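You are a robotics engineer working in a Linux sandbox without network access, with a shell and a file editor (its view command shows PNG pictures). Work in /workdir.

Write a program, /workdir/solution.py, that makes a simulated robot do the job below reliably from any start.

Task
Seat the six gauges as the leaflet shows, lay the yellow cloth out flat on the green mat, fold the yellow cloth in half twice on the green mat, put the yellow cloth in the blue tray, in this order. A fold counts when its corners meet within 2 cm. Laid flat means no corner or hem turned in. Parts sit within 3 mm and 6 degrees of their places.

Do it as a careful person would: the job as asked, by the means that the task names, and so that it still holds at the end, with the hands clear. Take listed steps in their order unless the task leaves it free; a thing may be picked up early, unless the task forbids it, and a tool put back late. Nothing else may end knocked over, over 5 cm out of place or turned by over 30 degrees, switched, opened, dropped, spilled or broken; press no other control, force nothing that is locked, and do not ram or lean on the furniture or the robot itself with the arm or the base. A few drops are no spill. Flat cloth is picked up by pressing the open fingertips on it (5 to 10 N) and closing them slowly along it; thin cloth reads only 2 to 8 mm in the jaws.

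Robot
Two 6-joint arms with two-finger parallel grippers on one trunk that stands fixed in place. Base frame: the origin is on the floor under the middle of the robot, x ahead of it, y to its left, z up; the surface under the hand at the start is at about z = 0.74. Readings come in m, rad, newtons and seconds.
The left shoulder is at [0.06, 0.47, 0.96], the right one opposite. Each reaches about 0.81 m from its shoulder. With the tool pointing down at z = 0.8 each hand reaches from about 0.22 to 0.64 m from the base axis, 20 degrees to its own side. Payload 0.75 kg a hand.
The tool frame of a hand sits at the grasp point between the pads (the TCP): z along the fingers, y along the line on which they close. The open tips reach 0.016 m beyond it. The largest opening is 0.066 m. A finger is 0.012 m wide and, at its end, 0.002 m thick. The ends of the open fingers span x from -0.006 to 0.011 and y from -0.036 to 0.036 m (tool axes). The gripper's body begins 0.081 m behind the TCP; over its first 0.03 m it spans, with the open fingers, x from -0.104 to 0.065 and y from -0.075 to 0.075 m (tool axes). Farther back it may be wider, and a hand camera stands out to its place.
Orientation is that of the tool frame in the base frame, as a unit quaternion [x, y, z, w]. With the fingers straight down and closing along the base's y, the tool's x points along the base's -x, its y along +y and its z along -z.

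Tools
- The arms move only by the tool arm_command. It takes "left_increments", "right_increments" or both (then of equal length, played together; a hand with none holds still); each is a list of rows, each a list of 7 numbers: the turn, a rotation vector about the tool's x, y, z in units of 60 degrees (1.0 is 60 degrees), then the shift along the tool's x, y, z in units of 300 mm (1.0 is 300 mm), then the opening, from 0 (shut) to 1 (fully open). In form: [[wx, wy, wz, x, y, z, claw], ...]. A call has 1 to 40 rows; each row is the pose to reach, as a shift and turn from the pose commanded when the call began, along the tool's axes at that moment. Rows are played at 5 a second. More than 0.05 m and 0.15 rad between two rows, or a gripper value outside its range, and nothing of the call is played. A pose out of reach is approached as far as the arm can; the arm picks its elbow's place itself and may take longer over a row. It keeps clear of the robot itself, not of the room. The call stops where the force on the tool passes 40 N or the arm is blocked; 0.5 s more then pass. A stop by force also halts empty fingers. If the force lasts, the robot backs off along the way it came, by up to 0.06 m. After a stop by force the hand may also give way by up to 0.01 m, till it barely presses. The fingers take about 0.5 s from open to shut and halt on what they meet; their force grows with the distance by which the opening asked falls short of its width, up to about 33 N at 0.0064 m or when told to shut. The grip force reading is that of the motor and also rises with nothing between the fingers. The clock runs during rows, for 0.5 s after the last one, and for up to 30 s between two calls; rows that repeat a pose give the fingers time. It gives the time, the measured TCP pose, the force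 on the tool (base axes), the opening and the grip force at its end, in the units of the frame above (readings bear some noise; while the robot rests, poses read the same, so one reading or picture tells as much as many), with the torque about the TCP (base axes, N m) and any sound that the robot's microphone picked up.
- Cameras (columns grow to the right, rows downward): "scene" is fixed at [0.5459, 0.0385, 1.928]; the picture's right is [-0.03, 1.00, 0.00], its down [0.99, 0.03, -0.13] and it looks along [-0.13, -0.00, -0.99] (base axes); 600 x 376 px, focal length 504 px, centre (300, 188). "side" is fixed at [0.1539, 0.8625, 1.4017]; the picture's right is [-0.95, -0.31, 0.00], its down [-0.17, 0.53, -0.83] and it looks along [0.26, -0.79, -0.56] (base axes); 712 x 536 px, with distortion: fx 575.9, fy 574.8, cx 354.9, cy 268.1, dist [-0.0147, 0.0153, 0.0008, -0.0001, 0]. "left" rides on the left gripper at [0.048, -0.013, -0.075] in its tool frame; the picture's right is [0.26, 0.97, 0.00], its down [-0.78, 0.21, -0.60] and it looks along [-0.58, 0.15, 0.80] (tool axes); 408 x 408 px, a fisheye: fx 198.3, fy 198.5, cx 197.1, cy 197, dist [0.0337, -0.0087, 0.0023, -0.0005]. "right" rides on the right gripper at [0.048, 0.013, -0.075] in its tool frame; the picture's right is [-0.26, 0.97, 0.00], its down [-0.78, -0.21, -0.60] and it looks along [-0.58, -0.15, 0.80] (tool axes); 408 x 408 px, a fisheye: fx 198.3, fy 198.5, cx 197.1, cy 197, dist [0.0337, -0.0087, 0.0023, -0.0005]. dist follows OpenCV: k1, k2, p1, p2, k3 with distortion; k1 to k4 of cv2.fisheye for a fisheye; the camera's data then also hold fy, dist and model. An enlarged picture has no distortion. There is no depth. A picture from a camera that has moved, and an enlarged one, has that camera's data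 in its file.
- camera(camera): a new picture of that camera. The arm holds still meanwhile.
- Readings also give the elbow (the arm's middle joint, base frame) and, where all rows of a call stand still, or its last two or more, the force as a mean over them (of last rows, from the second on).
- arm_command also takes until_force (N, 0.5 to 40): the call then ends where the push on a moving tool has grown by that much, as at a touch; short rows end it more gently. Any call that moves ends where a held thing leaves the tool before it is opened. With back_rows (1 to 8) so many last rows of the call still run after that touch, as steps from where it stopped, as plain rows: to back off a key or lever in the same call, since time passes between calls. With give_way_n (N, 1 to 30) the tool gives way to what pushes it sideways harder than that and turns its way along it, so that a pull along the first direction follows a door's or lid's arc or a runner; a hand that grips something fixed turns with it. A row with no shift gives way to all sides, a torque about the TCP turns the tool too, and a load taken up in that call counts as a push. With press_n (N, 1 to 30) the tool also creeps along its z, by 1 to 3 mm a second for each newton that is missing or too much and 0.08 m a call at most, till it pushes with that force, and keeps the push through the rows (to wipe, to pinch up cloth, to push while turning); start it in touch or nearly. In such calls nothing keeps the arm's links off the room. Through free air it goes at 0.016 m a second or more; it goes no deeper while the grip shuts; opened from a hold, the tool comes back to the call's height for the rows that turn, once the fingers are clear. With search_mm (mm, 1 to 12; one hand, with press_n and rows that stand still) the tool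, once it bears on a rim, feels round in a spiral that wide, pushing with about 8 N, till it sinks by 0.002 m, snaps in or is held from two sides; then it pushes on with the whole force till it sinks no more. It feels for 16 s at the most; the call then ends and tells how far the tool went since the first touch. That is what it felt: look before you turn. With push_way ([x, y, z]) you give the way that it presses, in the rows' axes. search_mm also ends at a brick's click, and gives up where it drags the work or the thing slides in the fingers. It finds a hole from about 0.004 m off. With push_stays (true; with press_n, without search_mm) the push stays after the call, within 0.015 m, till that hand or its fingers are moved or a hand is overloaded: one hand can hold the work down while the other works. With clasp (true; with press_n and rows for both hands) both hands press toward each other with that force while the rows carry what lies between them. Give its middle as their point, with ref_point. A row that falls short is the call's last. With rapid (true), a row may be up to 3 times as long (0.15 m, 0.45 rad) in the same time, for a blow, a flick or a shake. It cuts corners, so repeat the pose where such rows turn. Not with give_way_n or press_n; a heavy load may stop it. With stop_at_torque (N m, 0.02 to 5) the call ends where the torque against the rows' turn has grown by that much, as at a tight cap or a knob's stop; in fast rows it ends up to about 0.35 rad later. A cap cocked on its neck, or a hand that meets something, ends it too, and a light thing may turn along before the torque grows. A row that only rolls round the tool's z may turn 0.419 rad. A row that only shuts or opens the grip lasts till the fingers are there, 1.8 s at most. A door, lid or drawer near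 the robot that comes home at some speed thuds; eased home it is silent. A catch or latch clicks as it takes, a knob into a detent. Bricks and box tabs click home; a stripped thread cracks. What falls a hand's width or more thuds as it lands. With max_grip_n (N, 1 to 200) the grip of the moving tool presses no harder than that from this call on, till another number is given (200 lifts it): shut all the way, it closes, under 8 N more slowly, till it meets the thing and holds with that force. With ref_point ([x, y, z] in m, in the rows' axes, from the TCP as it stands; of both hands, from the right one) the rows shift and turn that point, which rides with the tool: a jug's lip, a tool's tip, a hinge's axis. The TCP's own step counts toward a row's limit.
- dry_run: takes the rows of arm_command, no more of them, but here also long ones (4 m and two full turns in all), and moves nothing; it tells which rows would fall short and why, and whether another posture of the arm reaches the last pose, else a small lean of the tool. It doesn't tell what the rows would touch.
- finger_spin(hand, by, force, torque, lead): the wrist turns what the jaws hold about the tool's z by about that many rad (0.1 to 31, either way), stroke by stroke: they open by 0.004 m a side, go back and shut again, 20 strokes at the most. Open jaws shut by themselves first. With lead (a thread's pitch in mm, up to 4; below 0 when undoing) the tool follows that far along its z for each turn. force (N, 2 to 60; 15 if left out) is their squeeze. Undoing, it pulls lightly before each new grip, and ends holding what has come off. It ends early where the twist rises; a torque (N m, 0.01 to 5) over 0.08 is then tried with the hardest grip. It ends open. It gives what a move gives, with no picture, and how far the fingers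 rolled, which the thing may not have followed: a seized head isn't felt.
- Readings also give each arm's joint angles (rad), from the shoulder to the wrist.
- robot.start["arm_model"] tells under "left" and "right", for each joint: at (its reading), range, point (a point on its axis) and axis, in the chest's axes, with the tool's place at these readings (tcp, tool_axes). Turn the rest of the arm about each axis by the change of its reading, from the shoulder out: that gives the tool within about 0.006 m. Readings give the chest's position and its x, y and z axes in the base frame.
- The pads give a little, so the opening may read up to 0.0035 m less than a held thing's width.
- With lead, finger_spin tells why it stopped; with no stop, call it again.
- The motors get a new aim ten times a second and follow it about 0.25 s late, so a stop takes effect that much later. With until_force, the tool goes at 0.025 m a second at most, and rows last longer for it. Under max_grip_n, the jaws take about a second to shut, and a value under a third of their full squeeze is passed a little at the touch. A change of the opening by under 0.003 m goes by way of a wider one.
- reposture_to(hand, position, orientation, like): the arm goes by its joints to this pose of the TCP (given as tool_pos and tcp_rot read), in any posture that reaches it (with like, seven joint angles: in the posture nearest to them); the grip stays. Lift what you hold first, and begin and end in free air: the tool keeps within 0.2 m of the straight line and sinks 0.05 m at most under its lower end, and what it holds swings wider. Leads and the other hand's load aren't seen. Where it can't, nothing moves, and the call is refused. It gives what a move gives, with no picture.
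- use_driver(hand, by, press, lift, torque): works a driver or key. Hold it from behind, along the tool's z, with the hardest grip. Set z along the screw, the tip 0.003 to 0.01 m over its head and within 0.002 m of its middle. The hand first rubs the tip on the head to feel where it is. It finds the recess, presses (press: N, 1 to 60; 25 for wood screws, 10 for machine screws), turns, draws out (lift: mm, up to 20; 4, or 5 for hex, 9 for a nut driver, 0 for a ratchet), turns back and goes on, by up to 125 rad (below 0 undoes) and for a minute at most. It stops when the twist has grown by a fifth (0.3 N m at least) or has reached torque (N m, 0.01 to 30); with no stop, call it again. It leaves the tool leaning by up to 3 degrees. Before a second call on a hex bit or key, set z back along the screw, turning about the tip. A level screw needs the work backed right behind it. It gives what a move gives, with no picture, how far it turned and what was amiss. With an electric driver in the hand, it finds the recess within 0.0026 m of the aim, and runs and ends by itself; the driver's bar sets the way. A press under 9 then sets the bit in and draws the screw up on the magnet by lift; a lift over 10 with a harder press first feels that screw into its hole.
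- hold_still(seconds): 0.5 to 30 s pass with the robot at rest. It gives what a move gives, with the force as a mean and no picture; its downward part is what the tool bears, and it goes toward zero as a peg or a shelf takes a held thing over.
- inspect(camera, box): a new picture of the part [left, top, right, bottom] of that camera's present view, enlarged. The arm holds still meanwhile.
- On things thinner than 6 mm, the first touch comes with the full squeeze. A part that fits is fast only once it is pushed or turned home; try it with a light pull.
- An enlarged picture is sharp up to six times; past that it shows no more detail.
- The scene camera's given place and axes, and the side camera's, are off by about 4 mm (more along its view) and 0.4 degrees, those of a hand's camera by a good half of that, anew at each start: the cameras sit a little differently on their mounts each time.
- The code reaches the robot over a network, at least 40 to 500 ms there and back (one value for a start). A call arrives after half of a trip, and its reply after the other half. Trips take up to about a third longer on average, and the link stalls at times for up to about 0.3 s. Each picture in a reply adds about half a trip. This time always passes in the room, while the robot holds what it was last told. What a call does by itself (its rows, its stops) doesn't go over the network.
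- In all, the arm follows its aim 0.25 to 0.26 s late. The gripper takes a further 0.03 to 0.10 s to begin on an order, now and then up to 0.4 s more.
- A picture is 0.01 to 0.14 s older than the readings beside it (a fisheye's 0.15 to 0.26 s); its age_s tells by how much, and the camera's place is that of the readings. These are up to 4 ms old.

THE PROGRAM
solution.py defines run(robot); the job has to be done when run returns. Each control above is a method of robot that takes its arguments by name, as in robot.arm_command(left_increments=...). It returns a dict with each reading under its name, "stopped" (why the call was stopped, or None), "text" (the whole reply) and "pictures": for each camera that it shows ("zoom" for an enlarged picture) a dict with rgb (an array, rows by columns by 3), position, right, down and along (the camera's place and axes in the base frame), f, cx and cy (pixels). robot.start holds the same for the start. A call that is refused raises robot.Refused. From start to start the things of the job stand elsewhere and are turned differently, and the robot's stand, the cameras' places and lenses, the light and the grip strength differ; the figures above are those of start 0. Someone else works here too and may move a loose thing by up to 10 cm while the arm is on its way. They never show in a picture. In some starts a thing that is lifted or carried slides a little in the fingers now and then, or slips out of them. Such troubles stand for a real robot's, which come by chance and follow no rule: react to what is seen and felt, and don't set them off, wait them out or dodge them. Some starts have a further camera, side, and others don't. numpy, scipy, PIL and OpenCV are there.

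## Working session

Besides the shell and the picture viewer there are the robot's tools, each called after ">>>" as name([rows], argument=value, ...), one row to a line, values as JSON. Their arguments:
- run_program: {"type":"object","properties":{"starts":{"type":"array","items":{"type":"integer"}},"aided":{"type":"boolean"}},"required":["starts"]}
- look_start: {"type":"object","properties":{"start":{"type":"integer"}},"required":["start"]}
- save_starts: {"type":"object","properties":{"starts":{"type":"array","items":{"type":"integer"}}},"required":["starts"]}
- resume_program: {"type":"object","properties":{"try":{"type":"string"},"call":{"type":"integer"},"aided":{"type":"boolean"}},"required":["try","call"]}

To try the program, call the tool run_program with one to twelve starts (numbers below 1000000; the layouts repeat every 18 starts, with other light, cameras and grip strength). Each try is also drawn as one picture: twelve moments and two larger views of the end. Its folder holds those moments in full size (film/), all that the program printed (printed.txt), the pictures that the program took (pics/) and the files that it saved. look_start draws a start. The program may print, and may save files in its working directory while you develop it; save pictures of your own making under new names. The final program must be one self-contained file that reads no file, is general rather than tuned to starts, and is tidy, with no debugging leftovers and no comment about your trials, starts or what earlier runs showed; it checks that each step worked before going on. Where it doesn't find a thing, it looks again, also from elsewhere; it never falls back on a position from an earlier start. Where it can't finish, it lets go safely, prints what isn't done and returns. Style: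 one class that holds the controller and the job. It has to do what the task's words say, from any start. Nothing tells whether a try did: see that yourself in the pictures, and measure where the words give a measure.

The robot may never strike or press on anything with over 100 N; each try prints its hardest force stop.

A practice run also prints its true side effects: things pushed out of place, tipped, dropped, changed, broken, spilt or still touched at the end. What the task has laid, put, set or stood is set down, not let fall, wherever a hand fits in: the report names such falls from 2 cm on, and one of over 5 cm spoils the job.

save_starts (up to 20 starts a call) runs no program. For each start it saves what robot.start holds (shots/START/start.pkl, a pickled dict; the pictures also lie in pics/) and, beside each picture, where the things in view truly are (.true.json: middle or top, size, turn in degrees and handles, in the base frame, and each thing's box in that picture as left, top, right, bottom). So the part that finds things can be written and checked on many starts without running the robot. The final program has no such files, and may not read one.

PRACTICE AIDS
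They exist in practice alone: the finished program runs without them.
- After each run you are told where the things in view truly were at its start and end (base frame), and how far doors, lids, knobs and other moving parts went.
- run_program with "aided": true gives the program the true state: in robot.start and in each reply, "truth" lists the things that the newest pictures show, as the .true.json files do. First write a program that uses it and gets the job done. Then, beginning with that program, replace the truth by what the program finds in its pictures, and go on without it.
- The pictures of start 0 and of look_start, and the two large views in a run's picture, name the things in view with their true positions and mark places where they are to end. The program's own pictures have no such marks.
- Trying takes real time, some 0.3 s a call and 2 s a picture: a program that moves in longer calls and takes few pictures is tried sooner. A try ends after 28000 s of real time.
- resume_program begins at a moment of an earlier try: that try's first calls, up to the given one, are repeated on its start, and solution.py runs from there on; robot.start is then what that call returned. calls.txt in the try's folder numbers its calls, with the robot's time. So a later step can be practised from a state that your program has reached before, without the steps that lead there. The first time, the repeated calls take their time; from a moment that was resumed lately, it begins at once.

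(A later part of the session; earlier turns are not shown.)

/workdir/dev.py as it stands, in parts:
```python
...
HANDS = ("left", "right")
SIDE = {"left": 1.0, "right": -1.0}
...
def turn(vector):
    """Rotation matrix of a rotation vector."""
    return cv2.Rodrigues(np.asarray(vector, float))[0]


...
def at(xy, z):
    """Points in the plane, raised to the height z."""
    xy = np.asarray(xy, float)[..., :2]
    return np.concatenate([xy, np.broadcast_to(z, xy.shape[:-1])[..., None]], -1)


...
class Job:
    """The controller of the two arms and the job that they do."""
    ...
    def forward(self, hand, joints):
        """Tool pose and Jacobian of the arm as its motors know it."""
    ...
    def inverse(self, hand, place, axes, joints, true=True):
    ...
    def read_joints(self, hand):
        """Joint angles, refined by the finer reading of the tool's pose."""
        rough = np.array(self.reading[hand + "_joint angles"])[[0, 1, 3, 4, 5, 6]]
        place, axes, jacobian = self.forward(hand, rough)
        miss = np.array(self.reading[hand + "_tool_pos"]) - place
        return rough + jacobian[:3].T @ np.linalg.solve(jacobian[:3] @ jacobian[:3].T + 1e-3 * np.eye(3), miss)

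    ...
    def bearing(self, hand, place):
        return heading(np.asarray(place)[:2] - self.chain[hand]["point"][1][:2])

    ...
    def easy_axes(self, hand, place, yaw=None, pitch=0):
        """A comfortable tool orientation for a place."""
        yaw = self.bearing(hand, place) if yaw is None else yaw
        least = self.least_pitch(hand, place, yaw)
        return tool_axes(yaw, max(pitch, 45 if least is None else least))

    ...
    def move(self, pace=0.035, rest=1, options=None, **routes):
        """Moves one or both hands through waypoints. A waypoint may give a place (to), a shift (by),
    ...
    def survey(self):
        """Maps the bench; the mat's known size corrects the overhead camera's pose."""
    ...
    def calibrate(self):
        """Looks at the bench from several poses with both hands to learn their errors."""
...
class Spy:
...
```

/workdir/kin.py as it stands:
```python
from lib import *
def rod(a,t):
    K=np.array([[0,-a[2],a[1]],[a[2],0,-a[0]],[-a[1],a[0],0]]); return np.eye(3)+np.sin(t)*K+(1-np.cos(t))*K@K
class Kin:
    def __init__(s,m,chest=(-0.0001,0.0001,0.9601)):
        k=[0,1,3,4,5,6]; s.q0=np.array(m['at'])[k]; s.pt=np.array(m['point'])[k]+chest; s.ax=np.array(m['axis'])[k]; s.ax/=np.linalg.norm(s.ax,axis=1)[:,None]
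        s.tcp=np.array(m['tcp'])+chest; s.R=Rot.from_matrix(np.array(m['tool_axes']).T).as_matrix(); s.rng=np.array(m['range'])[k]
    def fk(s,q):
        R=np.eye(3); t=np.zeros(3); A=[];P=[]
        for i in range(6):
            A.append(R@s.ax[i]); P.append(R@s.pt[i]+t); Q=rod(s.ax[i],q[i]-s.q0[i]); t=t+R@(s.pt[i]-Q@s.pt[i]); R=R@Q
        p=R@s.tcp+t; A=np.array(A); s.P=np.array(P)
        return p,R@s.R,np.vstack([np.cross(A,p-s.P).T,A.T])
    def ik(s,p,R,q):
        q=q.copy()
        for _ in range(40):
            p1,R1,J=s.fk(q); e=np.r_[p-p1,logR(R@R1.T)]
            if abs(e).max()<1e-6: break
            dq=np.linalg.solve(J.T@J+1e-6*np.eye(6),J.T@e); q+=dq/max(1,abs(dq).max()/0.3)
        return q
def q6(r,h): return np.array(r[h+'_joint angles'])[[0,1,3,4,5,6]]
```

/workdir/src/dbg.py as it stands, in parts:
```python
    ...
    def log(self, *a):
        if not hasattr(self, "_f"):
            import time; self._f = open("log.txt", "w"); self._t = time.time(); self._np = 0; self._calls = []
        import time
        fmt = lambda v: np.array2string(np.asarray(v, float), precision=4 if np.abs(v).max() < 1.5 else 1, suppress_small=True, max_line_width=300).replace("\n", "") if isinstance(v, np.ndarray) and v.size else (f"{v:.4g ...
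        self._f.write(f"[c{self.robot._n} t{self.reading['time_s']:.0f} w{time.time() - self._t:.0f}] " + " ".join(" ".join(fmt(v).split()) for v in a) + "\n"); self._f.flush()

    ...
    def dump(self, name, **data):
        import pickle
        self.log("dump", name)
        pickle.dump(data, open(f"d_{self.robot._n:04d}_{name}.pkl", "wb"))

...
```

```bash
cd /workdir && cat src/p2_see.py
```

```text
    # ---------------------------------------------------------------- cameras

    def wrap_picture(self, raw, camera):
        """A picture with its colours balanced and its camera's data in one place."""
        axes = turn(turn_of(np.array([raw["right"], raw["down"], raw["along"]])))
        rgb = np.clip(raw["rgb"] * self.gain.get(camera, 1.0), 0, 255).astype(np.uint8)
        return {"rgb": rgb, "place": np.array(raw["position"], float), "axes": axes,
                "f": np.array([raw["f"], raw.get("fy", raw["f"])]), "centre": np.array([raw["cx"], raw["cy"]]) - 0.5,
                "fisheye": np.array(raw["dist"]) if raw.get("model") == "fisheye" else None}

    @staticmethod
    def project(picture, points):
        local = (np.asarray(points) - picture["place"]) @ picture["axes"].T
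        if picture["fisheye"] is None:
            flat = local[..., :2] / np.maximum(local[..., 2:], 1e-3)
        else:
            angle = np.arctan2(length(local[..., :2]), local[..., 2])
            flat = unit(local[..., :2]) * (angle * np.polyval([*picture["fisheye"][::-1], 1], angle ** 2))[..., None]
        return flat * picture["f"] + picture["centre"]

    @staticmethod
    def rays(picture, pixels):
        """Unit rays through pixels, in the camera's own axes."""
        flat = (np.asarray(pixels, float) - picture["centre"]) / picture["f"]
        if picture["fisheye"] is None:
            return unit(at(flat, 1.0))
        radius = angle = length(flat)
        for _ in range(4):
            angle = radius / np.polyval([*picture["fisheye"][::-1], 1], angle ** 2)
        return at(unit(flat) * np.sin(angle)[..., None], np.cos(angle))

    def on_plane(self, picture, pixels, z):
        rays = self.rays(picture, pixels) @ picture["axes"]
        return picture["place"] + rays * ((z - picture["place"][2]) / np.minimum(rays[..., 2], -1e-3))[..., None]

    def sample(self, picture, points, image=None):
        """What a picture shows at a grid of points, and which of them it shows."""
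        image = picture["rgb"] if image is None else image
        pixels = self.project(picture, points).astype(np.float32)
        seen = ((pixels > 0.5) & (pixels < np.array(image.shape[1::-1]) - 1.5)).all(-1)
        if picture["fisheye"] is not None:
            seen &= length(pixels - picture["centre"]) < 215
        return cv2.remap(image, pixels, None, cv2.INTER_LINEAR, borderMode=cv2.BORDER_REPLICATE), seen

    @staticmethod
    def plane(corner, shape, z, step=MAP_STEP):
        """A level grid of points: rows run along x, columns along y."""
        return at(np.asarray(corner)[:2] + step * np.moveaxis(np.indices(shape), 0, -1), z)

    def take(self, camera, points=None):
        """A new picture; with points, an enlarged one that shows them. Its pose is the best one known."""
        if points is None:
            picture = self.frames[camera] = self.wrap_picture(self.robot.camera(camera=camera)["pictures"][camera], camera)
        else:
            frame = self.frames[camera]
            if camera in HANDS:
                frame = dict(frame, **self.camera_pose(camera, *self.pose(camera)))
            size = np.array(frame["rgb"].shape[1::-1])
            pixels = self.project(frame, np.reshape(points, (-1, 3)))
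            low = np.clip(pixels.min(0), 0, size - 24)
            picture = self.enlarge(camera, low, np.clip(pixels.max(0), low + 24, size))
        if camera in HANDS:
            picture["joints"] = self.picture_joints(camera, picture)
            picture.update(self.camera_pose(camera, *self.true_forward(camera, picture["joints"])[:2]))
        elif self.scene_pose:
            picture.update(self.scene_pose)
        self.trace_picture(camera, picture)  #dbg
        return picture

    def enlarge(self, camera, low, high):
        reply = self.robot.inspect(camera=camera, box=[*map(float, low), *map(float, high)])
        return self.wrap_picture(reply["pictures"]["zoom"], camera)

    def picture_joints(self, hand, picture):
        """The joint readings that belong to a hand camera's stated pose."""
        axes = picture["axes"].T @ self.mount[hand]["turn"]
        place = picture["place"] - axes @ self.mount[hand]["place"]
        return self.inverse(hand, place, axes, self.read_joints(hand), true=False)

    def camera_pose(self, hand, place, axes):
        mount = self.mount[hand]
        return {"place": place + axes @ (mount["place"] + mount["shift"]), "axes": mount["turn"] @ axes.T}

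    def tool_pose(self, hand, picture):
        mount = self.mount[hand]
        axes = picture["axes"].T @ mount["turn"]
        return picture["place"] - axes @ (mount["place"] + mount["shift"]), axes

    # ---------------------------------------------------------------- colours

    @staticmethod
    def tints(rgb, sigma=0.8):
        """Redness, yellowness and lightness as logarithms, so that shade leaves the first two alone."""
        log = np.log(blur(rgb, sigma).astype(np.float32) + 6)
        return log[..., 0] - log[..., 1], log[..., 1] - log[..., 2], log[..., 1]

    def is_mat(self, rgb):
        red, yellow, light = self.tints(rgb)
        return (red < -0.2) & (yellow > 0.04) & (yellow < 0.5) & (light > 3.3)

    def is_wood(self, rgb):
        red, yellow, light = self.tints(rgb)
        return (red > 0.07) & (red < 0.33) & (yellow > 0.14) & (yellow < 0.62) & (light > 4.3)

    def is_bench(self, rgb, margin):
        bare = cv2.morphologyEx((self.is_mat(rgb) | self.is_wood(rgb)).astype(np.uint8), cv2.MORPH_CLOSE, disc(margin + 1))
        return cv2.erode(cv2.morphologyEx(bare, cv2.MORPH_OPEN, disc(margin + 2)), disc(margin))

    def balance(self, camera):
        """Sets a camera's colour gains so that the mat has its known colour."""
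        self.gain.pop(camera, None)
        picture = self.take(camera)
        mat = cv2.erode(largest_blob(self.is_mat(picture["rgb"])).astype(np.uint8), disc(3)) > 0
        if mat.sum() < 500:
            raise Trouble(f"the {camera} camera does not show the green mat")
        self.gain[camera] = MAT_COLOUR / np.median(picture["rgb"][mat], axis=0)
        picture["rgb"] = np.clip(picture["rgb"] * self.gain[camera], 0, 255).astype(np.uint8)
        return picture

    # ---------------------------------------------------------------- the map of the bench

    def mosaic(self, pictures, points):
        image = np.zeros((*points.shape[:2], 3), np.uint8)
        for picture in pictures:
            part, seen = self.sample(picture, points)
            image[seen] = part[seen]
        return image

    def take_tiles(self, low, high):
        """Enlarged overhead pictures that cover a part of the bench at about the map's fineness."""
        frame = self.frames["scene"]
        full = np.array(frame["rgb"].shape[1::-1])
        size = full / min(6.0, (frame["place"][2] - TABLE_Z) / frame["f"][0] / MAP_STEP)
        shape = np.ceil((np.asarray(high) - low) / 0.02).astype(int) + 1
        pixels = self.project(frame, self.plane(low, shape, TABLE_Z, 0.02)).reshape(-1, 2)
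        pixels = pixels[((pixels > 0) & (pixels < full)).all(1)]
        tiles = []
        while len(pixels) > 3:
            top = pixels[:, 1].min() - 2
            corner = np.array([pixels[pixels[:, 1] < top + size[1] - 2, 0].min() - 2, top])
            corner = np.clip(corner, 0, full - size)
            tiles.append(dict(self.enlarge("scene", corner, corner + size), **self.scene_pose))
            pixels = pixels[~((pixels >= corner) & (pixels <= corner + size)).all(1)]
        return tiles

    def find_mat(self, pictures):
        """The mat's middle and turn, and points on its edges with the side that each belongs to."""
        points = self.plane(MAP_ORIGIN, MAP_SHAPE, MAT_Z)
        image = self.mosaic(pictures, points)
        mask = largest_blob(cv2.morphologyEx(self.is_mat(image).astype(np.uint8), cv2.MORPH_OPEN, disc(4)))
        if mask.sum() * MAP_STEP ** 2 < 0.05:
            raise Trouble("the green mat is not in view")
        middle, _, angle = cv2.minAreaRect(outline_of(mask).astype(np.float32))
        middle, angle = MAP_ORIGIN + np.array(middle) * MAP_STEP, wrap(angle, 90)
        colour = blur(image.astype(np.float32), 0.7)
        excess = colour[..., 0] - colour[..., 1]
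        offsets, edges = np.arange(-14, 14.1, 0.25) * 1e-3, []
        for side in range(4):
            out, along = way(angle + 90 * side), way(angle + 90 * side + 90)
            for slide in np.linspace(-0.17, 0.17, 35):
                line = middle + slide * along + (MAT_SIZE[side % 2] / 2 + offsets[:, None]) * out
                values = ndimage.map_coordinates(excess, ((line - MAP_ORIGIN) / MAP_STEP).T, order=1)
                inner, outer = values[:12].mean(), values[-12:].mean()
                if inner < -20 and outer > 15:
                    edges.append((side, line[np.argmax(values > (inner + outer) / 2)]))
        return middle, angle, edges

    def survey(self):
        """Maps the bench; the mat's known size corrects the overhead camera's pose."""
        self.park(*HANDS)
        frame = self.balance("scene")
        self.scene_pose = {"place": frame["place"], "axes": frame["axes"]}
        middle = self.find_mat([frame])[0]
        tiles = self.take_tiles(middle + [-0.23, -0.52], middle + [0.21, 0.62])
        middle, angle, edges = self.find_mat([frame] + tiles)
        sides = np.array([side for side, _ in edges])
        pixels = self.project(frame, at([point for _, point in edges], MAT_Z))

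        def posed(change):
            return {"place": frame["place"] + change[:3], "axes": frame["axes"] @ turn(change[3:6])}

        def misses(change):
            points = self.on_plane(dict(frame, **posed(change)), pixels, MAT_Z)[:, :2] - middle - change[6:8]
            gaps = (points * way(angle + change[8] + 90 * sides).T).sum(1) - MAT_SIZE[sides % 2] / 2
            return np.r_[gaps / 0.001, change[:6] / [0.004, 0.004, 0.012, 0.007, 0.007, 0.007]]

        change = optimize.least_squares(misses, np.zeros(9), loss="soft_l1", x_scale=0.01).x
        self.scene_pose = posed(change)
        self.mat, self.mat_yaw = middle + change[6:8], angle + change[8]
        self.log("survey", change, self.mat, self.mat_yaw, len(tiles))  #dbg
        for picture in [frame] + tiles:
            picture.update(self.scene_pose)
        grid = self.plane(MAP_ORIGIN, MAP_SHAPE, TABLE_Z)
        self.mat_mask = self.on_mat(grid).astype(np.uint8)
        grid[..., 2] += (MAT_Z - TABLE_Z) * cv2.dilate(self.mat_mask, disc(3))
        self.tiles = [frame] + tiles
        image = self.mosaic(self.tiles, grid)
        image = np.dstack([image, 255 * self.is_bench(image, 3)]).astype(np.uint8)
        self.map = [image, blur(image, 1.5), blur(image, 4)]

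    def on_mat(self, points, margin=0.0):
        local = (np.asarray(points)[..., :2] - self.mat) @ np.array([way(self.mat_yaw), way(self.mat_yaw + 90)]).T
        return (np.abs(local) < MAT_SIZE / 2 - margin).all(-1)

    def ground(self, point):
        return MAT_Z if self.on_mat(point) else TABLE_Z

    # ---------------------------------------------------------------- where a hand truly is

    def map_view(self, place, axes, rays, pixel_angle):
        """The map as a camera would see it, which pixels show bare bench, and their distances."""
        world = rays @ axes.astype(np.float32)
        sink = np.minimum(world[..., 2], -0.02)

        def hit(z):
            distance = ((z - place[2]) / sink).astype(np.float32)
            cell = (place[:2] - MAP_ORIGIN).astype(np.float32) + distance[..., None] * world[..., :2]
            return distance, np.ascontiguousarray(cell[..., ::-1] / np.float32(MAP_STEP))

        (near, near_cell), (far, far_cell) = hit(MAT_Z), hit(TABLE_Z)
        raised = (cv2.remap(self.mat_mask, near_cell, None, cv2.INTER_NEAREST)
                  | cv2.remap(self.mat_mask, far_cell, None, cv2.INTER_NEAREST)) > 0
        distance, cell = np.where(raised, near, far), np.where(raised[..., None], near_cell, far_cell)
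        footprint = distance * pixel_angle / np.sqrt(-sink) / MAP_STEP
        image = cv2.remap(self.map[0], cell, None, cv2.INTER_LINEAR)
        for least, level in zip((2.5, 7), self.map[1:]):
            image = np.where((footprint > least)[..., None], cv2.remap(level, cell, None, cv2.INTER_LINEAR), image)
        return image[..., :3], (image[..., 3] > 200) & (sink < -0.15), distance

    @staticmethod
    def texture(rgb, mask, fine, coarse):
        """Band-passed lightness and redness of a picture's masked part, with even contrast."""
        log = np.log(rgb.astype(np.float32) + 8)
        layers = np.dstack([log[..., 0] + log[..., 1], 2 * (log[..., 0] - log[..., 1])]) * mask[..., None]
        weights = [blur(mask, sigma)[..., None] + 1e-4 for sigma in (fine, coarse)]
        layers = blur(layers, fine) / weights[0] - blur(layers, coarse) / weights[1]
        return layers / np.sqrt(blur((layers ** 2).sum(-1) * mask, coarse)[..., None] / weights[1] + 0.03 ** 2)

    def match_map(self, picture, rough):
        """Aligns a hand camera's picture with the map: its pose, the likeness and the pose's covariance."""
        place, axes = picture["place"], picture["axes"]
        bench = 255 * self.is_bench(picture["rgb"], 2)
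        prior = np.diag(1 / np.repeat([0.02, 0.08] if rough else [0.003, 0.012], 3) ** 2)
        levels = [(4, 3, 12, 6), (4, 1.2, 5, 5)] * rough + [(2, 1.5, 6, 2), (2, 1, 4, 3), (1, 1, 4, 3)]
        for step, fine, coarse, rounds in levels:
            size = (picture["rgb"].shape[1] // step, picture["rgb"].shape[0] // step)
            pixels = np.moveaxis(np.indices(size[::-1]), 0, -1)[..., ::-1] * step + (step - 1) / 2
            rays = self.rays(picture, pixels).astype(np.float32)
            image = cv2.resize(picture["rgb"], size, interpolation=cv2.INTER_AREA)
            bare = cv2.resize(bench, size, interpolation=cv2.INTER_AREA) > 200
            slopes = [slope / (slope ** 2).sum(-1, keepdims=True) for slope in np.gradient(rays, axis=(0, 1))]
            for _ in range(rounds):
                view, known, distance = self.map_view(place, axes, rays, step / picture["f"][0])
                mask = (known & bare).astype(np.float32)
                seen, mapped = self.texture(image, mask, fine, coarse), self.texture(view, mask, fine, coarse)
                used = cv2.erode(mask, disc(1)) > 0
                if used.sum() * step ** 2 < 3000:
                    return picture["place"], picture["axes"], 0.0, None
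                edges = np.gradient((seen + mapped) / 2, axis=(0, 1))
                pull = sum(edge[used][..., None] * slope[used][:, None] for edge, slope in zip(edges, slopes))
                effect = np.concatenate([pull / distance[used][:, None, None], np.cross(rays[used][:, None], pull)], -1)
                effect, miss = effect.reshape(-1, 6), (seen - mapped)[used].ravel()
                both, one, other = (blur((a * b).sum(-1) * mask, coarse)[used]
                                    for a, b in ((seen, mapped), (seen, seen), (mapped, mapped)))
                trust = 0.1 + np.clip(both / np.sqrt(one * other + 1e-6), 0, 1) ** 2 if step < 4 else 1 + 0 * both
                weighted = effect.T * (np.repeat(trust, 2) / (1 + miss ** 2) / (30 * fine ** 2))
                information = weighted @ effect + prior
                drift = np.r_[axes @ (place - picture["place"]), turn_of(picture["axes"] @ axes.T)]
                change = np.linalg.solve(information, weighted @ miss - prior @ drift)
                place, axes = place + change[:3] @ axes, turn(-change[3:]) @ axes
        likeness = (seen * mapped)[used].sum() / np.sqrt((seen ** 2)[used].sum() * (mapped ** 2)[used].sum())
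        return place, axes, likeness, np.linalg.inv(information)

    def locate(self, hand, picture=None, rough=False):
        """A hand camera's picture with its measured pose; the measurement also calibrates the arm."""
        picture = picture or self.take(hand)
        place, axes, likeness, covariance = self.match_map(picture, rough)
        picture["located"] = bool(likeness > (0.5 if rough else 0.3))
        self.log("locate", hand, round(likeness, 2), (place - picture["place"]) * 1e3, np.degrees(turn_of(axes.T @ picture["axes"])))  #dbg
        if picture["located"]:
            picture.update(place=place, axes=axes)
            tool = self.tool_pose(hand, picture)
            carry = np.kron(np.eye(2), axes.T)
            carry[:3, 3:] = np.cross(axes, tool[0] - place).T
            noise = carry @ covariance @ carry.T + np.diag(np.repeat([0.0006, 0.002], 3) ** 2)
            for _ in range(1 + rough):
                self.learn_pose(hand, picture["joints"], *tool, noise * (1 + rough))
        return picture

    def find_fingertips(self, hand, picture):
        """Corrects the hand camera's place on the gripper by where it sees the open fingers' tips."""
        place, axes = self.tool_pose(hand, picture)
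        tips = np.array([[TIP_CORNER, side * self.opening(hand) / 2, TIP_LENGTH - 0.001] for side in (-1, 1)])
        light = picture["rgb"].max(-1).astype(np.float32)
        found = []
        for tip in tips:
            guess, ahead = self.project(picture, place + (tip + [[0, 0, 0], [0.005, -0.1 * tip[1], 0]]) @ axes.T)
            pixels = guess + np.moveaxis(np.indices((145, 145)), 0, -1) * 0.25 - 18
            values = cv2.remap(light, pixels.astype(np.float32), None, cv2.INTER_CUBIC)
            dark, bright = np.percentile(values, [8, 70])
            if bright < dark + 40:
                return
            finger = pixels[largest_blob(values < (dark + bright) / 2)]
            found.append(finger[np.argmax(finger @ unit(ahead - guess))])

        def misses(shift):
            moved = dict(picture, place=place + axes @ (self.mount[hand]["place"] + shift))
            return np.r_[(self.project(moved, place + tips @ axes.T) - found).ravel(), shift / 0.004]

        fit = optimize.least_squares(misses, np.zeros(3), x_scale=0.001)
        self.log("tips", hand, fit.x * 1e3, fit.fun)  #dbg
        if np.abs(fit.fun[:4]).max() < 2.5 and length(fit.x) < 0.012:
            self.mount[hand]["shift"] = fit.x

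    def calibrate(self):
        """Looks at the bench from several poses with both hands to learn their errors."""
        views = [(-0.1, 0.14, 0.99, 0, 0), (-0.12, 0.3, 0.93, 25, 0), (0.04, 0.25, 0.94, -10, 25), (-0.1, 0.17, 0.92, -25, 15)]
        located = dict.fromkeys(HANDS, 0)
        for x, y, z, yaw, pitch in views:
            routes = {}
            for hand in HANDS:
                place = at(self.mat + [x, y * SIDE[hand]], z)
                axes = self.easy_axes(hand, place, self.bearing(hand, place) + yaw * SIDE[hand], pitch)
                routes[hand] = {"to": place, "axes": axes, "claw": 1.0}
            self.move(pace=0.045, rest=2, **routes)
            for hand in HANDS:
                picture = None
                if hand not in self.gain:
                    picture = self.balance(hand)
                    self.find_fingertips(hand, picture)
                located[hand] += self.locate(hand, picture, rough=located[hand] < 3)["located"]
        if min(located.values()) < 2:
            raise Trouble("the hands cannot find their place over the bench")
```

```bash
cd /workdir && cat src/dbg.py build.py go.sh lg.sh ps.sh exp/common.py; ls exp runs
```

```text
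    # debugging aids (not in the final build)
    def log(self, *a):
        if not hasattr(self, "_f"):
            import time; self._f = open("log.txt", "w"); self._t = time.time(); self._np = 0; self._calls = []
        import time
        fmt = lambda v: np.array2string(np.asarray(v, float), precision=4 if np.abs(v).max() < 1.5 else 1, suppress_small=True, max_line_width=300).replace("\n", "") if isinstance(v, np.ndarray) and v.size else (f"{v:.4g}" if isinstance(v, (float, np.floating)) else str(v))
        self._f.write(f"[c{self.robot._n} t{self.reading['time_s']:.0f} w{time.time() - self._t:.0f}] " + " ".join(" ".join(fmt(v).split()) for v in a) + "\n"); self._f.flush()

    def trace_call(self, rows, options):
        r = self.reading
        extra = [l for l in r["text"].split("\n") if not l.startswith(("time_s", "left_", "right_", "chest", "left joints", "right joints", "stops so far"))]
        self.log("  mv", len(next(iter(rows.values()))), *[f"{h[0]}:{np.round(self.pose(h)[0], 3).tolist()} e{np.round((self.pose(h)[0] - self.goal[h][0]) * 1e3, 1).tolist()} F{np.round(r[h + '_ft_force']).astype(int).tolist()} w{self.opening(h) * 1e3:.1f} g{r[h + '_finger_force']}".replace(", ", ",") for h in rows], *([options] if options else []), *extra)

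    def trace_picture(self, camera, picture):
        pass

    def dump(self, name, **data):
        import pickle
        self.log("dump", name)
        pickle.dump(data, open(f"d_{self.robot._n:04d}_{name}.pkl", "wb"))

    def save_state(self, name):
        import pickle
        pickle.dump({k: v for k, v in self.__dict__.items() if k not in ("robot", "_f", "_t", "_np", "_calls")}, open(f"state_{name}.pkl", "wb"))
        self.log("STATE", name)

    def truth(self, name):
        for t in self.robot._last.get("truth", []):
            if t["name"] == name: return t

"""build.py [final | experiment.py]"""
import sys,glob,re,os
os.chdir('/workdir')
arg=sys.argv[1] if len(sys.argv)>1 else None
parts=[open(f).read() for f in sorted(glob.glob('src/p*.py'))]
consts=''; inits=''
for i,p in enumerate(parts):
    m=re.search(r'#BEGIN CONSTANTS\n(.*?)#END CONSTANTS\n',p,re.S)
    if m: consts+='\n'+m.group(1); p=p.replace(m.group(0),'')
    parts[i]=p
src=''.join(parts).replace('#CONSTANTS\n',consts).replace('        #INIT\n',open('src/init.txt').read())
if arg=='final':
    src='\n'.join(l for l in src.split('\n') if '#dbg' not in l).rstrip()+'\n\n\ndef run(robot):\n    Job(robot).run()\n'
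    open('solution.py','w').write(src)
else:
    src+=open('src/dbg.py').read()+'''
class Spy:
    def __init__(s,r): s.r=r; s.start=r.start; s.Refused=r.Refused; s._n=0; s._last=r.start
    def __getattr__(s,k):
        def f(**kw):
            s._n+=1; o=getattr(s.r,k)(**kw)
            if 'truth' in o: s._last=o
            return o
        return f
def restore(robot,path):
    import pickle
    j=Job.__new__(Job); j.__dict__.update(pickle.load(open(path,'rb'))); j.robot=Spy(robot); return j
cv2.setNumThreads(1)
'''
    open('dev.py','w').write(src)
    open('solution.py','w').write(src+(open(arg).read() if arg else 'def run(robot):\n    Job(Spy(robot)).run()\n'))
#!/bin/bash
cd /workdir; cat exp/common.py exp/$1.py > tmp/e.py; python3 build.py tmp/e.py; python3 -m py_compile solution.py
#!/bin/bash
# lg.sh [start] : log of newest run
cd /workdir; d=$(ls -d runs/*_start${1:-*} | tail -1); cut -c1-${W:-200} $d/log.txt | tr -s ' '
#!/bin/bash
# ps.sh N cols width [start] : sheet of last N pictures of newest run
cd /workdir; d=$(ls -d runs/*_start${4:-*} | tail -1); python3 sheet.py $2 $3 $(ls $d/pics/*.png | tail -n $1)
TIP=np.array([0.002,0,0.016])
def tcp(p,axes): return np.asarray(p)-axes@TIP
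def corners(j):
    c=j.truth('yellow cloth'); j.log('cloth',c['own_corners'],c['lies_open'],c['top_z']); return np.array(c['own_corners'])
def over(j,r=0.23,c=None,z=0.74):
    c=j.mat if c is None else c
    p=j.take('scene',at(c+r*np.array([[1,1],[1,-1],[-1,1],[-1,-1]]),z)); return p
def side(j,c,r=0.25):
    if 'side' not in j.frames: j.frames['side']=j.wrap_picture(j.robot.start['pictures']['side'] if 'side' in j.robot.start.get('pictures',{}) else j.robot.camera(camera='side')['pictures']['side'],'side')
    px=j.project(j.frames['side'],np.asarray(c)+r*np.array(list(itertools.product([-.6,.6],[-1,1],[-1,1]))))
    return j.enlarge('side',np.clip(px.min(0),0,[690,510]),np.clip(px.max(0),20,[712,536]))
def pinch(j,T,opening=0.04,depth=0.012,pics=True,rows=3):
    """T: hand->(xy,axes)"""
    g={h:at(T[h][0],j.ground(T[h][0])+0.0015) for h in T}; A={h:T[h][1] for h in T}; c=opening/MAX_OPENING
    j.move(**{h:[dict(to=tcp(g[h],A[h])+UP*0.14,axes=A[h],claw=c),dict(by=-UP*0.1)] for h in T})
    j.settle(list(T),0.002,0.008,2)
    if pics:
        for h in T: j.locate(h)
    j.move(pace=0.012,**{h:dict(to=tcp(g[h],A[h])-UP*depth) for h in T})
    j.move(rest=1,**{h:dict(claw=0,rows=rows) for h in T})
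    if pics:
        for h in T: j.take(h)
    j.move(pace=0.012,**{h:dict(to=tcp(g[h],A[h])+UP*0.04) for h in T})
    if pics:
        for h in T: j.take(h)
exp:
common.py
e1.py
e2.py
e3.py

runs:
002_start0
003_start0
004_start0
004_start11
004_start16
004_start4
005_start4
006_start0
006_start7
007_start11
007_start4
008_start4
009_start0
010_start0
```

View /workdir/start0/pics/000_scene.png

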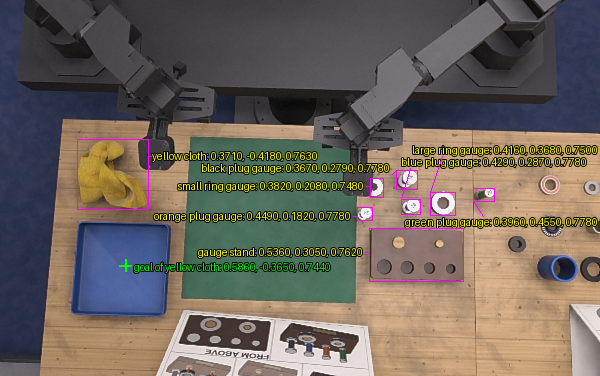

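View /workdir/start0/pics/000_side.png

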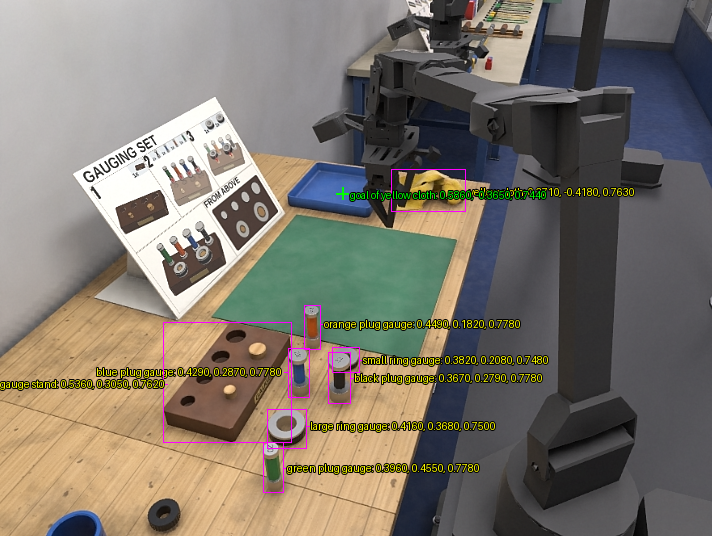

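```bash
cd /workdir && cat shots/0/pics/000_scene.true.json | python3 -c "
import json,sys
d=json.load(sys.stdin)
for t in (d if isinstance(d,list) else d.get('things',d)): print(t)
"; cat exp/e3.py; ls runs/010_start0 runs/010_start0/pics | head -60
```

```text
{'name': 'green plug gauge', 'centre': [0.396, 0.455, 0.778], 'size': [0.02, 0.02, 0.076], 'yaw': 117.0, 'tilt': 0, 'foot_top_z': [0.74, 0.816], 'box': [473, 188, 494, 201]}
{'name': 'orange plug gauge', 'centre': [0.449, 0.182, 0.778], 'size': [0.024, 0.024, 0.076], 'yaw': -88.0, 'tilt': 0, 'foot_top_z': [0.74, 0.816], 'box': [357, 207, 372, 220]}
{'name': 'blue plug gauge', 'centre': [0.429, 0.287, 0.778], 'size': [0.028, 0.028, 0.076], 'yaw': 132.0, 'tilt': 0, 'foot_top_z': [0.74, 0.816], 'box': [401, 199, 420, 214]}
{'name': 'black plug gauge', 'centre': [0.367, 0.279, 0.778], 'size': [0.032, 0.032, 0.076], 'yaw': -102.0, 'tilt': 0, 'foot_top_z': [0.74, 0.816], 'box': [396, 170, 417, 189]}
{'name': 'small ring gauge', 'centre': [0.382, 0.208, 0.748], 'size': [0.043, 0.043, 0.016], 'yaw': -111.0, 'tilt': 0, 'foot_top_z': [0.74, 0.756], 'box': [370, 178, 383, 197]}
{'name': 'large ring gauge', 'centre': [0.416, 0.368, 0.75], 'size': [0.053, 0.053, 0.02], 'yaw': -20.0, 'tilt': 0, 'foot_top_z': [0.74, 0.76], 'box': [430, 192, 455, 215]}
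{'name': 'yellow cloth', 'centre': [0.371, -0.418, 0.763], 'corners': [[0.286, -0.414, 0.754], [0.326, -0.487, 0.742], [0.44, -0.466, 0.757], [0.435, -0.321, 0.741]], 'top_z': 0.803, 'own_corners': [[0.286, -0.414, 0.754], [0.326, -0.487, 0.742], [0.335, -0.472, 0.775], [0.435, -0.321, 0.741]], 'lies_open': 0.2, 'box': [77, 139, 148, 209]}
{'name': 'green mat', 'top': [0.461, -0.03, 0.743], 'size': [0.4, 0.38], 'yaw': 90.0}
{'name': 'cloth tray', 'top': [0.586, -0.365, 0.744], 'size': [0.202, 0.202], 'yaw': -90.0}
{'name': 'gauge stand', 'centre': [0.536, 0.305, 0.762], 'size': [0.208, 0.112, 0.044], 'yaw': -90.0, 'tilt': 0, 'foot_top_z': [0.74, 0.784], 'box': [369, 228, 463, 281]}
def run(robot):
    j=restore(robot,'/workdir/runs/009_start0/state_hang.pkl'); m=j.mat; j.log('go',list(robot.start)[-4:])
    P=[at(m+[0.08,0.04],1.10),at(m+[0.07,0.04],1.03),at(m+[0.02,0.0],0.92),at(m+[-0.06,-0.08],0.82),at(m+[-0.14,-0.16],0.775)]
    j.move(right=[dict(to=p,axes=j.easy_axes('right',p,pitch=10)) for p in P],pace=0.03); side(j,at(m,0.8)); corners(j)
    j.move(right=dict(claw=0.6)); j.park('right'); over(j,0.17,m-0.03); corners(j); j.save_state('laid')
runs/010_start0:
calls.txt
film
film.png
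log.txt
pics
printed.txt
solution.py
state_laid.pkl

runs/010_start0/pics:
044_zoom.json
044_zoom.png
048_zoom.json
048_zoom.png
```

View /workdir/runs/010_start0/pics/048_zoom.png

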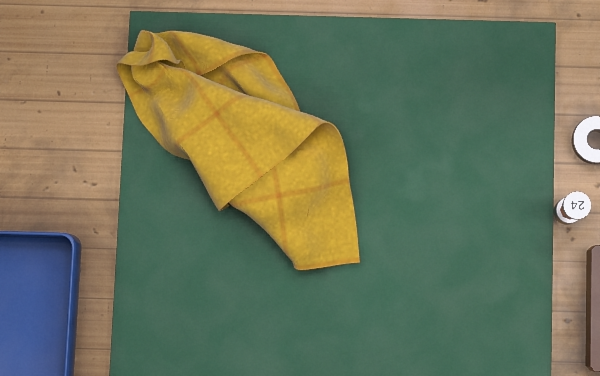

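```bash
cd /workdir && cat runs/010_start0/calls.txt | tail -12; cat runs/010_start0/log.txt | cut -c1-250; cat exp/e2.py; cat runs/010_start0/pics/048_zoom.json
```

```text
27 35.7 s camera
28 38.0 s arm_command
29 45.0 s arm_command
30 45.3 s camera
31 47.3 s arm_command
32 47.6 s camera
33 52.3 s arm_command
34 58.7 s arm_command
35 59.0 s inspect
36 60.5 s arm_command
37 63.7 s arm_command
38 64.0 s inspect
[c0 t52 w0] go ['chest axes', 'truth', 'pictures', 'arm_model']
[c1 t59 w14] mv 28 r:[0.327,-0.19,0.774] e[0.3,0.5,-1.5] F[12,12,-6] w2.2 g33.2
[c2 t59 w16] cloth [[0.418, -0.034, 0.749], [0.501, -0.006, 0.746], [0.452, -0.128, 0.744], [0.348, -0.168, 0.745]] 0.31 0.791
[c3 t60 w20] mv 2 r:[0.327,-0.19,0.773] e[-0.3,0.4,-1.7] F[9,9,-5] w39.1 g0.1
[c4 t64 w24] mv 12 r:[0.154,-0.221,1.056] e[4.0,-0.9,-4.1] F[6,13,4] w39.1 g0.1
[c5 t64 w24] cloth [[0.418, -0.034, 0.749], [0.501, -0.006, 0.746], [0.452, -0.128, 0.744], [0.346, -0.168, 0.745]] 0.33 0.787
[c5 t64 w24] STATE laid
def run(robot):
    j=Job(Spy(robot)); j.log('go'); j.survey(); j.calibrate(); j.save_state('cal'); m=j.mat
    j.move(left=dict(to=at(m+[0,0.12],0.95),axes=tool_axes(-15,0))); side(j,j.goal['left'][0]+UP*0.08,0.13)
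    j.move(left=dict(axes=tool_axes(-105,0))); side(j,j.goal['left'][0]+UP*0.08,0.13)
    j.park('left'); k=corners(j)[3]; c=np.array(j.truth('yellow cloth')['centre'])
    p=k[:2]+0.015*unit(c[:2]-k[:2])
    pinch(j,{'right':(p,tool_axes(heading(k-c),0))})
    top=at(m+[-0.05,-0.12],1.2)
    j.move(right=[dict(by=UP*0.15),dict(to=top,axes=j.easy_axes('right',top,pitch=40))],rest=5); j.save_state('hang')
    side(j,top-UP*0.2); corners(j); j.take('right'); over(j)
    P=[at(m+[0.0,0.13],1.18),at(m+[-0.02,0.06],1.0),at(m+[-0.05,-0.06],0.86),at(m+[-0.08,-0.17],0.775)]
    j.move(right=[dict(to=p,axes=j.easy_axes('right',p,pitch=20)) for p in P],pace=0.03); side(j,at(m,0.8)); corners(j)
    j.move(right=dict(claw=0.6)); j.park('right'); over(j); corners(j); j.save_state('laid')
{"position": [0.5459, 0.0385, 1.928], "right": [-0.0277, 0.9996, 0.0], "down": [0.9914, 0.0275, -0.1281], "along": [-0.128, -0.0035, -0.9918], "f": 1283.6, "cx": 409.1, "cy": 142.1, "age_s": 0.034}
```

```bash
cd /workdir && python3 - <<'E'
import json,pickle,numpy as np
for s in range(18):
    d=json.load(open(f'shots/{s}/pics/000_scene.true.json')); d=d if isinstance(d,list) else d['things']
    D={t['name']:t for t in d}
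    st=pickle.load(open(f'shots/{s}/start.pkl','rb'))
    m=D['green mat']['top']; c=D['yellow cloth']
    print(s,m,np.round(np.array(c['own_corners'])-m,2).tolist(),c['lies_open'],'side' in st['pictures'],st['chest position'])
E
```

```text
0 [0.461, -0.03, 0.743] [[-0.18, -0.38, 0.01], [-0.14, -0.46, -0.0], [-0.13, -0.44, 0.03], [-0.03, -0.29, -0.0]] 0.2 True [-0.0001, 0.0001, 0.9601]
1 [0.511, 0.02, 0.743] [[-0.16, -0.35, 0.02], [-0.12, -0.45, -0.0], [-0.16, -0.44, -0.0], [-0.06, -0.29, -0.0]] 0.19 True [-0.0001, -0.0, 0.9598]
2 [0.461, -0.13, 0.743] [[-0.14, -0.34, 0.02], [-0.1, -0.48, -0.0], [-0.11, -0.44, 0.04], [-0.07, -0.27, -0.0]] 0.23 True [0.0001, 0.0001, 0.9602]
3 [0.511, -0.08, 0.743] [[-0.19, -0.35, -0.0], [-0.12, -0.44, -0.0], [-0.08, -0.44, 0.03], [-0.06, -0.22, -0.0]] 0.28 True [-0.0001, 0.0001, 0.9601]
4 [0.561, -0.03, 0.743] [[-0.17, -0.36, 0.03], [-0.09, -0.44, -0.0], [-0.12, -0.44, 0.02], [-0.08, -0.26, -0.0]] 0.19 True [0.0002, -0.0, 0.96]
5 [0.461, 0.07, 0.743] [[-0.18, -0.28, 0.02], [-0.17, -0.42, -0.0], [-0.19, -0.38, 0.04], [-0.1, -0.24, -0.0]] 0.21 True [0.0, 0.0, 0.9601]
6 [0.461, -0.03, 0.743] [[-0.15, -0.35, 0.01], [-0.12, -0.43, -0.0], [-0.12, -0.39, 0.04], [-0.03, -0.24, -0.0]] 0.21 True [0.0004, 0.0001, 0.9599]
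7 [0.511, -0.08, 0.743] [[-0.19, -0.34, 0.03], [-0.14, -0.42, -0.0], [-0.16, -0.39, 0.03], [-0.1, -0.24, -0.0]] 0.2 True [0.0, 0.0, 0.9603]
8 [0.511, -0.03, 0.743] [[-0.19, -0.36, 0.02], [-0.17, -0.44, -0.0], [-0.19, -0.41, 0.03], [-0.08, -0.27, -0.0]] 0.2 True [0.0, 0.0001, 0.96]
9 [0.461, -0.03, 0.743] [[-0.15, -0.41, 0.01], [-0.11, -0.48, -0.0], [-0.11, -0.45, 0.04], [0.01, -0.26, 0.0]] 0.25 True [-0.0001, -0.0001, 0.96]
10 [0.561, -0.03, 0.743] [[-0.17, -0.4, 0.03], [-0.09, -0.46, -0.0], [-0.11, -0.46, 0.0], [-0.11, -0.27, -0.0]] 0.21 True [-0.0002, -0.0, 0.9599]
11 [0.461, -0.08, 0.743] [[-0.18, -0.36, 0.01], [-0.11, -0.42, -0.0], [-0.15, -0.39, 0.03], [-0.08, -0.24, -0.0]] 0.2 True [0.0001, -0.0002, 0.9601]
12 [0.511, 0.02, 0.743] [[-0.18, -0.41, 0.0], [-0.11, -0.46, -0.0], [-0.13, -0.44, 0.04], [-0.09, -0.3, 0.0]] 0.19 True [-0.0, 0.0001, 0.9598]
13 [0.511, -0.08, 0.743] [[-0.17, -0.31, 0.0], [-0.16, -0.4, -0.0], [-0.17, -0.37, 0.02], [-0.02, -0.26, 0.01]] 0.19 True [-0.0001, 0.0001, 0.96]
14 [0.511, 0.02, 0.743] [[-0.19, -0.36, 0.01], [-0.16, -0.46, -0.0], [-0.16, -0.43, 0.04], [-0.08, -0.29, -0.0]] 0.21 True [-0.0001, 0.0002, 0.96]
15 [0.461, -0.03, 0.743] [[-0.2, -0.33, 0.03], [-0.15, -0.42, -0.0], [-0.18, -0.39, 0.02], [-0.09, -0.24, -0.0]] 0.18 True [-0.0, 0.0001, 0.9601]
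16 [0.511, 0.02, 0.743] [[-0.15, -0.38, 0.02], [-0.08, -0.43, -0.0], [-0.12, -0.42, 0.04], [-0.06, -0.26, -0.0]] 0.2 True [-0.0001, -0.0002, 0.9601]
17 [0.561, -0.03, 0.743] [[-0.16, -0.33, 0.01], [-0.09, -0.44, -0.0], [-0.11, -0.42, 0.03], [-0.02, -0.27, 0.0]] 0.19 True [-0.0001, -0.0002, 0.9601]
```

```bash
cd /workdir && ls runs/00[2-5]*/ | head -70; python3 - <<'E'
import pickle,numpy as np
st=pickle.load(open('/workdir/shots/0/start.pkl','rb'))
print(st['arm_model']['left']['range'],st['arm_model']['right']['range'],st['arm_model']['right']['axis'])
E
sed -n 1,40p fit2.py
```

```text
runs/002_start0/:
calls.txt
film
film.png
pics
printed.txt
solution.py

runs/003_start0/:
calls.txt
film
film.png
log.pkl
pics
printed.txt
solution.py

runs/004_start0/:
calib.pkl
calls.txt
film
film.png
log.pkl
pics
printed.txt
solution.py

runs/004_start11/:
calib.pkl
calls.txt
film
film.png
log.pkl
pics
printed.txt
solution.py

runs/004_start16/:
calib.pkl
calls.txt
film
film.png
log.pkl
pics
printed.txt
solution.py

runs/004_start4/:
calib.pkl
calls.txt
film
film.png
log.pkl
pics
printed.txt
solution.py

runs/005_start4/:
calls.txt
film
film.png
out.txt
pics
printed.txt
solution.py
[[-3.05433, 3.05433], [-1.81514, 1.22173], [0.0, 0.0], [0.03491, 3.10669], [-3.05433, 3.05433], [-1.8326, 2.19911], [-3.05433, 3.05433]] [[-3.05433, 3.05433], [-1.81514, 1.22173], [0.0, 0.0], [0.03491, 3.10669], [-3.05433, 3.05433], [-1.8326, 2.19911], [-3.05433, 3.05433]] [[0.0, 0.0, 1.0], [-0.7667, 0.642, 0.0], [0.0, 0.0, 0.0], [-0.7667, 0.642, 0.0], [0.6406, 0.765, 0.0666], [-0.7666, 0.6421, -0.0015], [-0.0052, -0.0085, -1.0]]
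from kin import *
for s in(0,7):
  D=pickle.load(open(f'runs/006_start{s}/lag.pkl','rb'))
  for h in SH:
    K=Kin(D['model'][h]); rows=[r for r in D['data'] if r['h']==h]; o=''
    for j in range(6):
        X=[];Y=[]
        for r in rows:
            dq=r['q'][j]-r['q0'][j]; p,R,J=K.fk(r['q']); g=-J[2,j] if j in(1,2,4) else 0; sg=np.sign(dq)
            if abs(dq)>0.008: X.append([1,sg,g,sg*abs(g),sg*(r['j']==0)]); Y.append(1e3*(r['qc']-r['q'])[j])
        X=np.array(X);Y=np.array(Y); w=np.linalg.solve(X.T@X+np.diag([0,0,.02,.02,0])+1e-6*np.eye(5),X.T@Y); o+=f' j{j+1} {w.round(0).astype(int)} sd{(Y-X@w).std():.1f}'
    print(s,h[0],' '.join(o.split()))
```

```bash
cd /workdir && python3 - <<'E'
import re
s=open('src/dbg.py').read()
s=s.replace('''        r = self.reading
        extra''','''        r = self.reading
        import pickle
        with open("calls.pkl", "ab") as f:
            for h in rows: pickle.dump(dict(h=h, aim=self.inverse(h, *self.aim[h], self.read_joints(h), true=False), q=self.read_joints(h), J=self.forward(h, self.read_joints(h))[2], F=r[h + "_ft_force"], T=r[h + "_torque"], opt=options, stopped=r["stopped"]), f)
        extra''')
open('src/dbg.py','w').write(s)
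E
cat > exp/e4.py <<'E'
def run(robot):
    j=Job(Spy(robot)); j.log('go'); j.survey(); j.calibrate(); m=j.mat
    rng=np.random.default_rng(int(m.sum()*1e4))
    for i in range(30):
        R={}
        for h in HANDS:
            p=at(m+[rng.uniform(-.15,.08),SIDE[h]*rng.uniform(0.13,0.25)],rng.uniform(0.92,1.0))
            R[h]=dict(to=p,axes=j.easy_axes(h,p,j.bearing(h,p)+rng.uniform(-25,25),rng.uniform(0,30))@turn([0,0,rng.uniform(-.5,.5)]))
        j.move(rest=2,**R)
        j.move(rest=2,**{h:dict(by=rng.normal(0,0.006,3)) for h in HANDS})
E
./go.sh e4
```

```text
(no output)
```

>>> run_program(starts=[0,4], aided=true)

```text
start 0: the program ran to its end; ended at 140 s after 79 calls; force stops 0; side effects: none; picture: runs/011_start0/film.png
truly, at the start (base frame, m): green plug gauge middle [0.396, 0.455, 0.778], turned 117.0 degrees; orange plug gauge middle [0.449, 0.182, 0.778], turned -88.0 degrees; blue plug gauge middle [0.429, 0.287, 0.778], turned 132.0 degrees; black plug gauge middle [0.367, 0.279, 0.778], turned -102.0 degrees; small ring gauge middle [0.382, 0.208, 0.748], turned -111.0 degrees; large ring gauge middle [0.416, 0.368, 0.75], turned -20.0 degrees; yellow cloth middle [0.371, -0.418, 0.763], its own corners [[0.286, -0.414, 0.754], [0.326, -0.487, 0.742], [0.335, -0.472, 0.775], [0.435, -0.321, 0.741]], 20% lying open; green mat top [0.461, -0.03, 0.743], turned 90.0 degrees; cloth tray top [0.586, -0.365, 0.744], turned -90.0 degrees; gauge stand middle [0.536, 0.305, 0.762], turned -90.0 degrees
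truly, at the end (base frame, m): green plug gauge middle [0.396, 0.455, 0.778], turned 117.0 degrees; orange plug gauge middle [0.449, 0.182, 0.778], turned -88.0 degrees; blue plug gauge middle [0.429, 0.287, 0.778], turned 132.0 degrees; black plug gauge middle [0.367, 0.279, 0.778], turned -102.0 degrees; small ring gauge middle [0.382, 0.208, 0.748], turned -111.0 degrees; large ring gauge middle [0.416, 0.368, 0.75], turned -20.0 degrees; yellow cloth middle [0.371, -0.418, 0.763], its own corners [[0.286, -0.414, 0.754], [0.326, -0.487, 0.742], [0.335, -0.472, 0.775], [0.435, -0.321, 0.741]], 20% lying open; green mat top [0.461, -0.03, 0.743], turned 90.0 degrees; cloth tray top [0.586, -0.365, 0.744], turned -90.0 degrees; gauge stand middle [0.536, 0.305, 0.762], turned -90.0 degrees; blue tray middle [0.586, -0.365, 0.755], turned -90.0 degrees; leaflet middle [0.784, -0.018, 0.873], turned -93.0 degrees; knurled spindle nut middle [0.506, 0.54, 0.749], turned -90.0 degrees

start 4: the program ran to its end; ended at 129 s after 79 calls; force stops 0; side effects: none; picture: runs/011_start4/film.png
truly, at the start (base frame, m): green plug gauge middle [0.548, 0.408, 0.778], turned 90.0 degrees; orange plug gauge middle [0.392, 0.222, 0.778], turned 108.0 degrees; blue plug gauge middle [0.465, 0.452, 0.778], turned -143.0 degrees; black plug gauge middle [0.409, 0.29, 0.778], turned 135.0 degrees; small ring gauge middle [0.524, 0.318, 0.748], turned 100.0 degrees; large ring gauge middle [0.52, 0.236, 0.75], turned 157.0 degrees; yellow cloth middle [0.467, -0.405, 0.766], its own corners [[0.39, -0.392, 0.777], [0.471, -0.473, 0.742], [0.438, -0.471, 0.764], [0.486, -0.292, 0.741]], 19% lying open; green mat top [0.561, -0.03, 0.743], turned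 90.0 degrees; cloth tray top [0.686, -0.365, 0.744], turned -90.0 degrees
truly, at the end (base frame, m): green plug gauge middle [0.548, 0.408, 0.778], turned 90.0 degrees; orange plug gauge middle [0.392, 0.222, 0.778], turned 108.0 degrees; blue plug gauge middle [0.465, 0.452, 0.778], turned -143.0 degrees; black plug gauge middle [0.409, 0.29, 0.778], turned 135.0 degrees; small ring gauge middle [0.524, 0.318, 0.748], turned 100.0 degrees; large ring gauge middle [0.52, 0.236, 0.75], turned 157.0 degrees; yellow cloth middle [0.467, -0.405, 0.766], its own corners [[0.39, -0.392, 0.777], [0.471, -0.473, 0.742], [0.438, -0.471, 0.764], [0.486, -0.292, 0.741]], 19% lying open; green mat top [0.561, -0.03, 0.743], turned 90.0 degrees; cloth tray top [0.686, -0.365, 0.744], turned -90.0 degrees; gauge stand middle [0.636, 0.305, 0.762], turned -90.0 degrees; blue tray middle [0.686, -0.365, 0.755], turned -90.0 degrees; leaflet middle [0.877, -0.009, 0.873], turned -92.0 degrees
```

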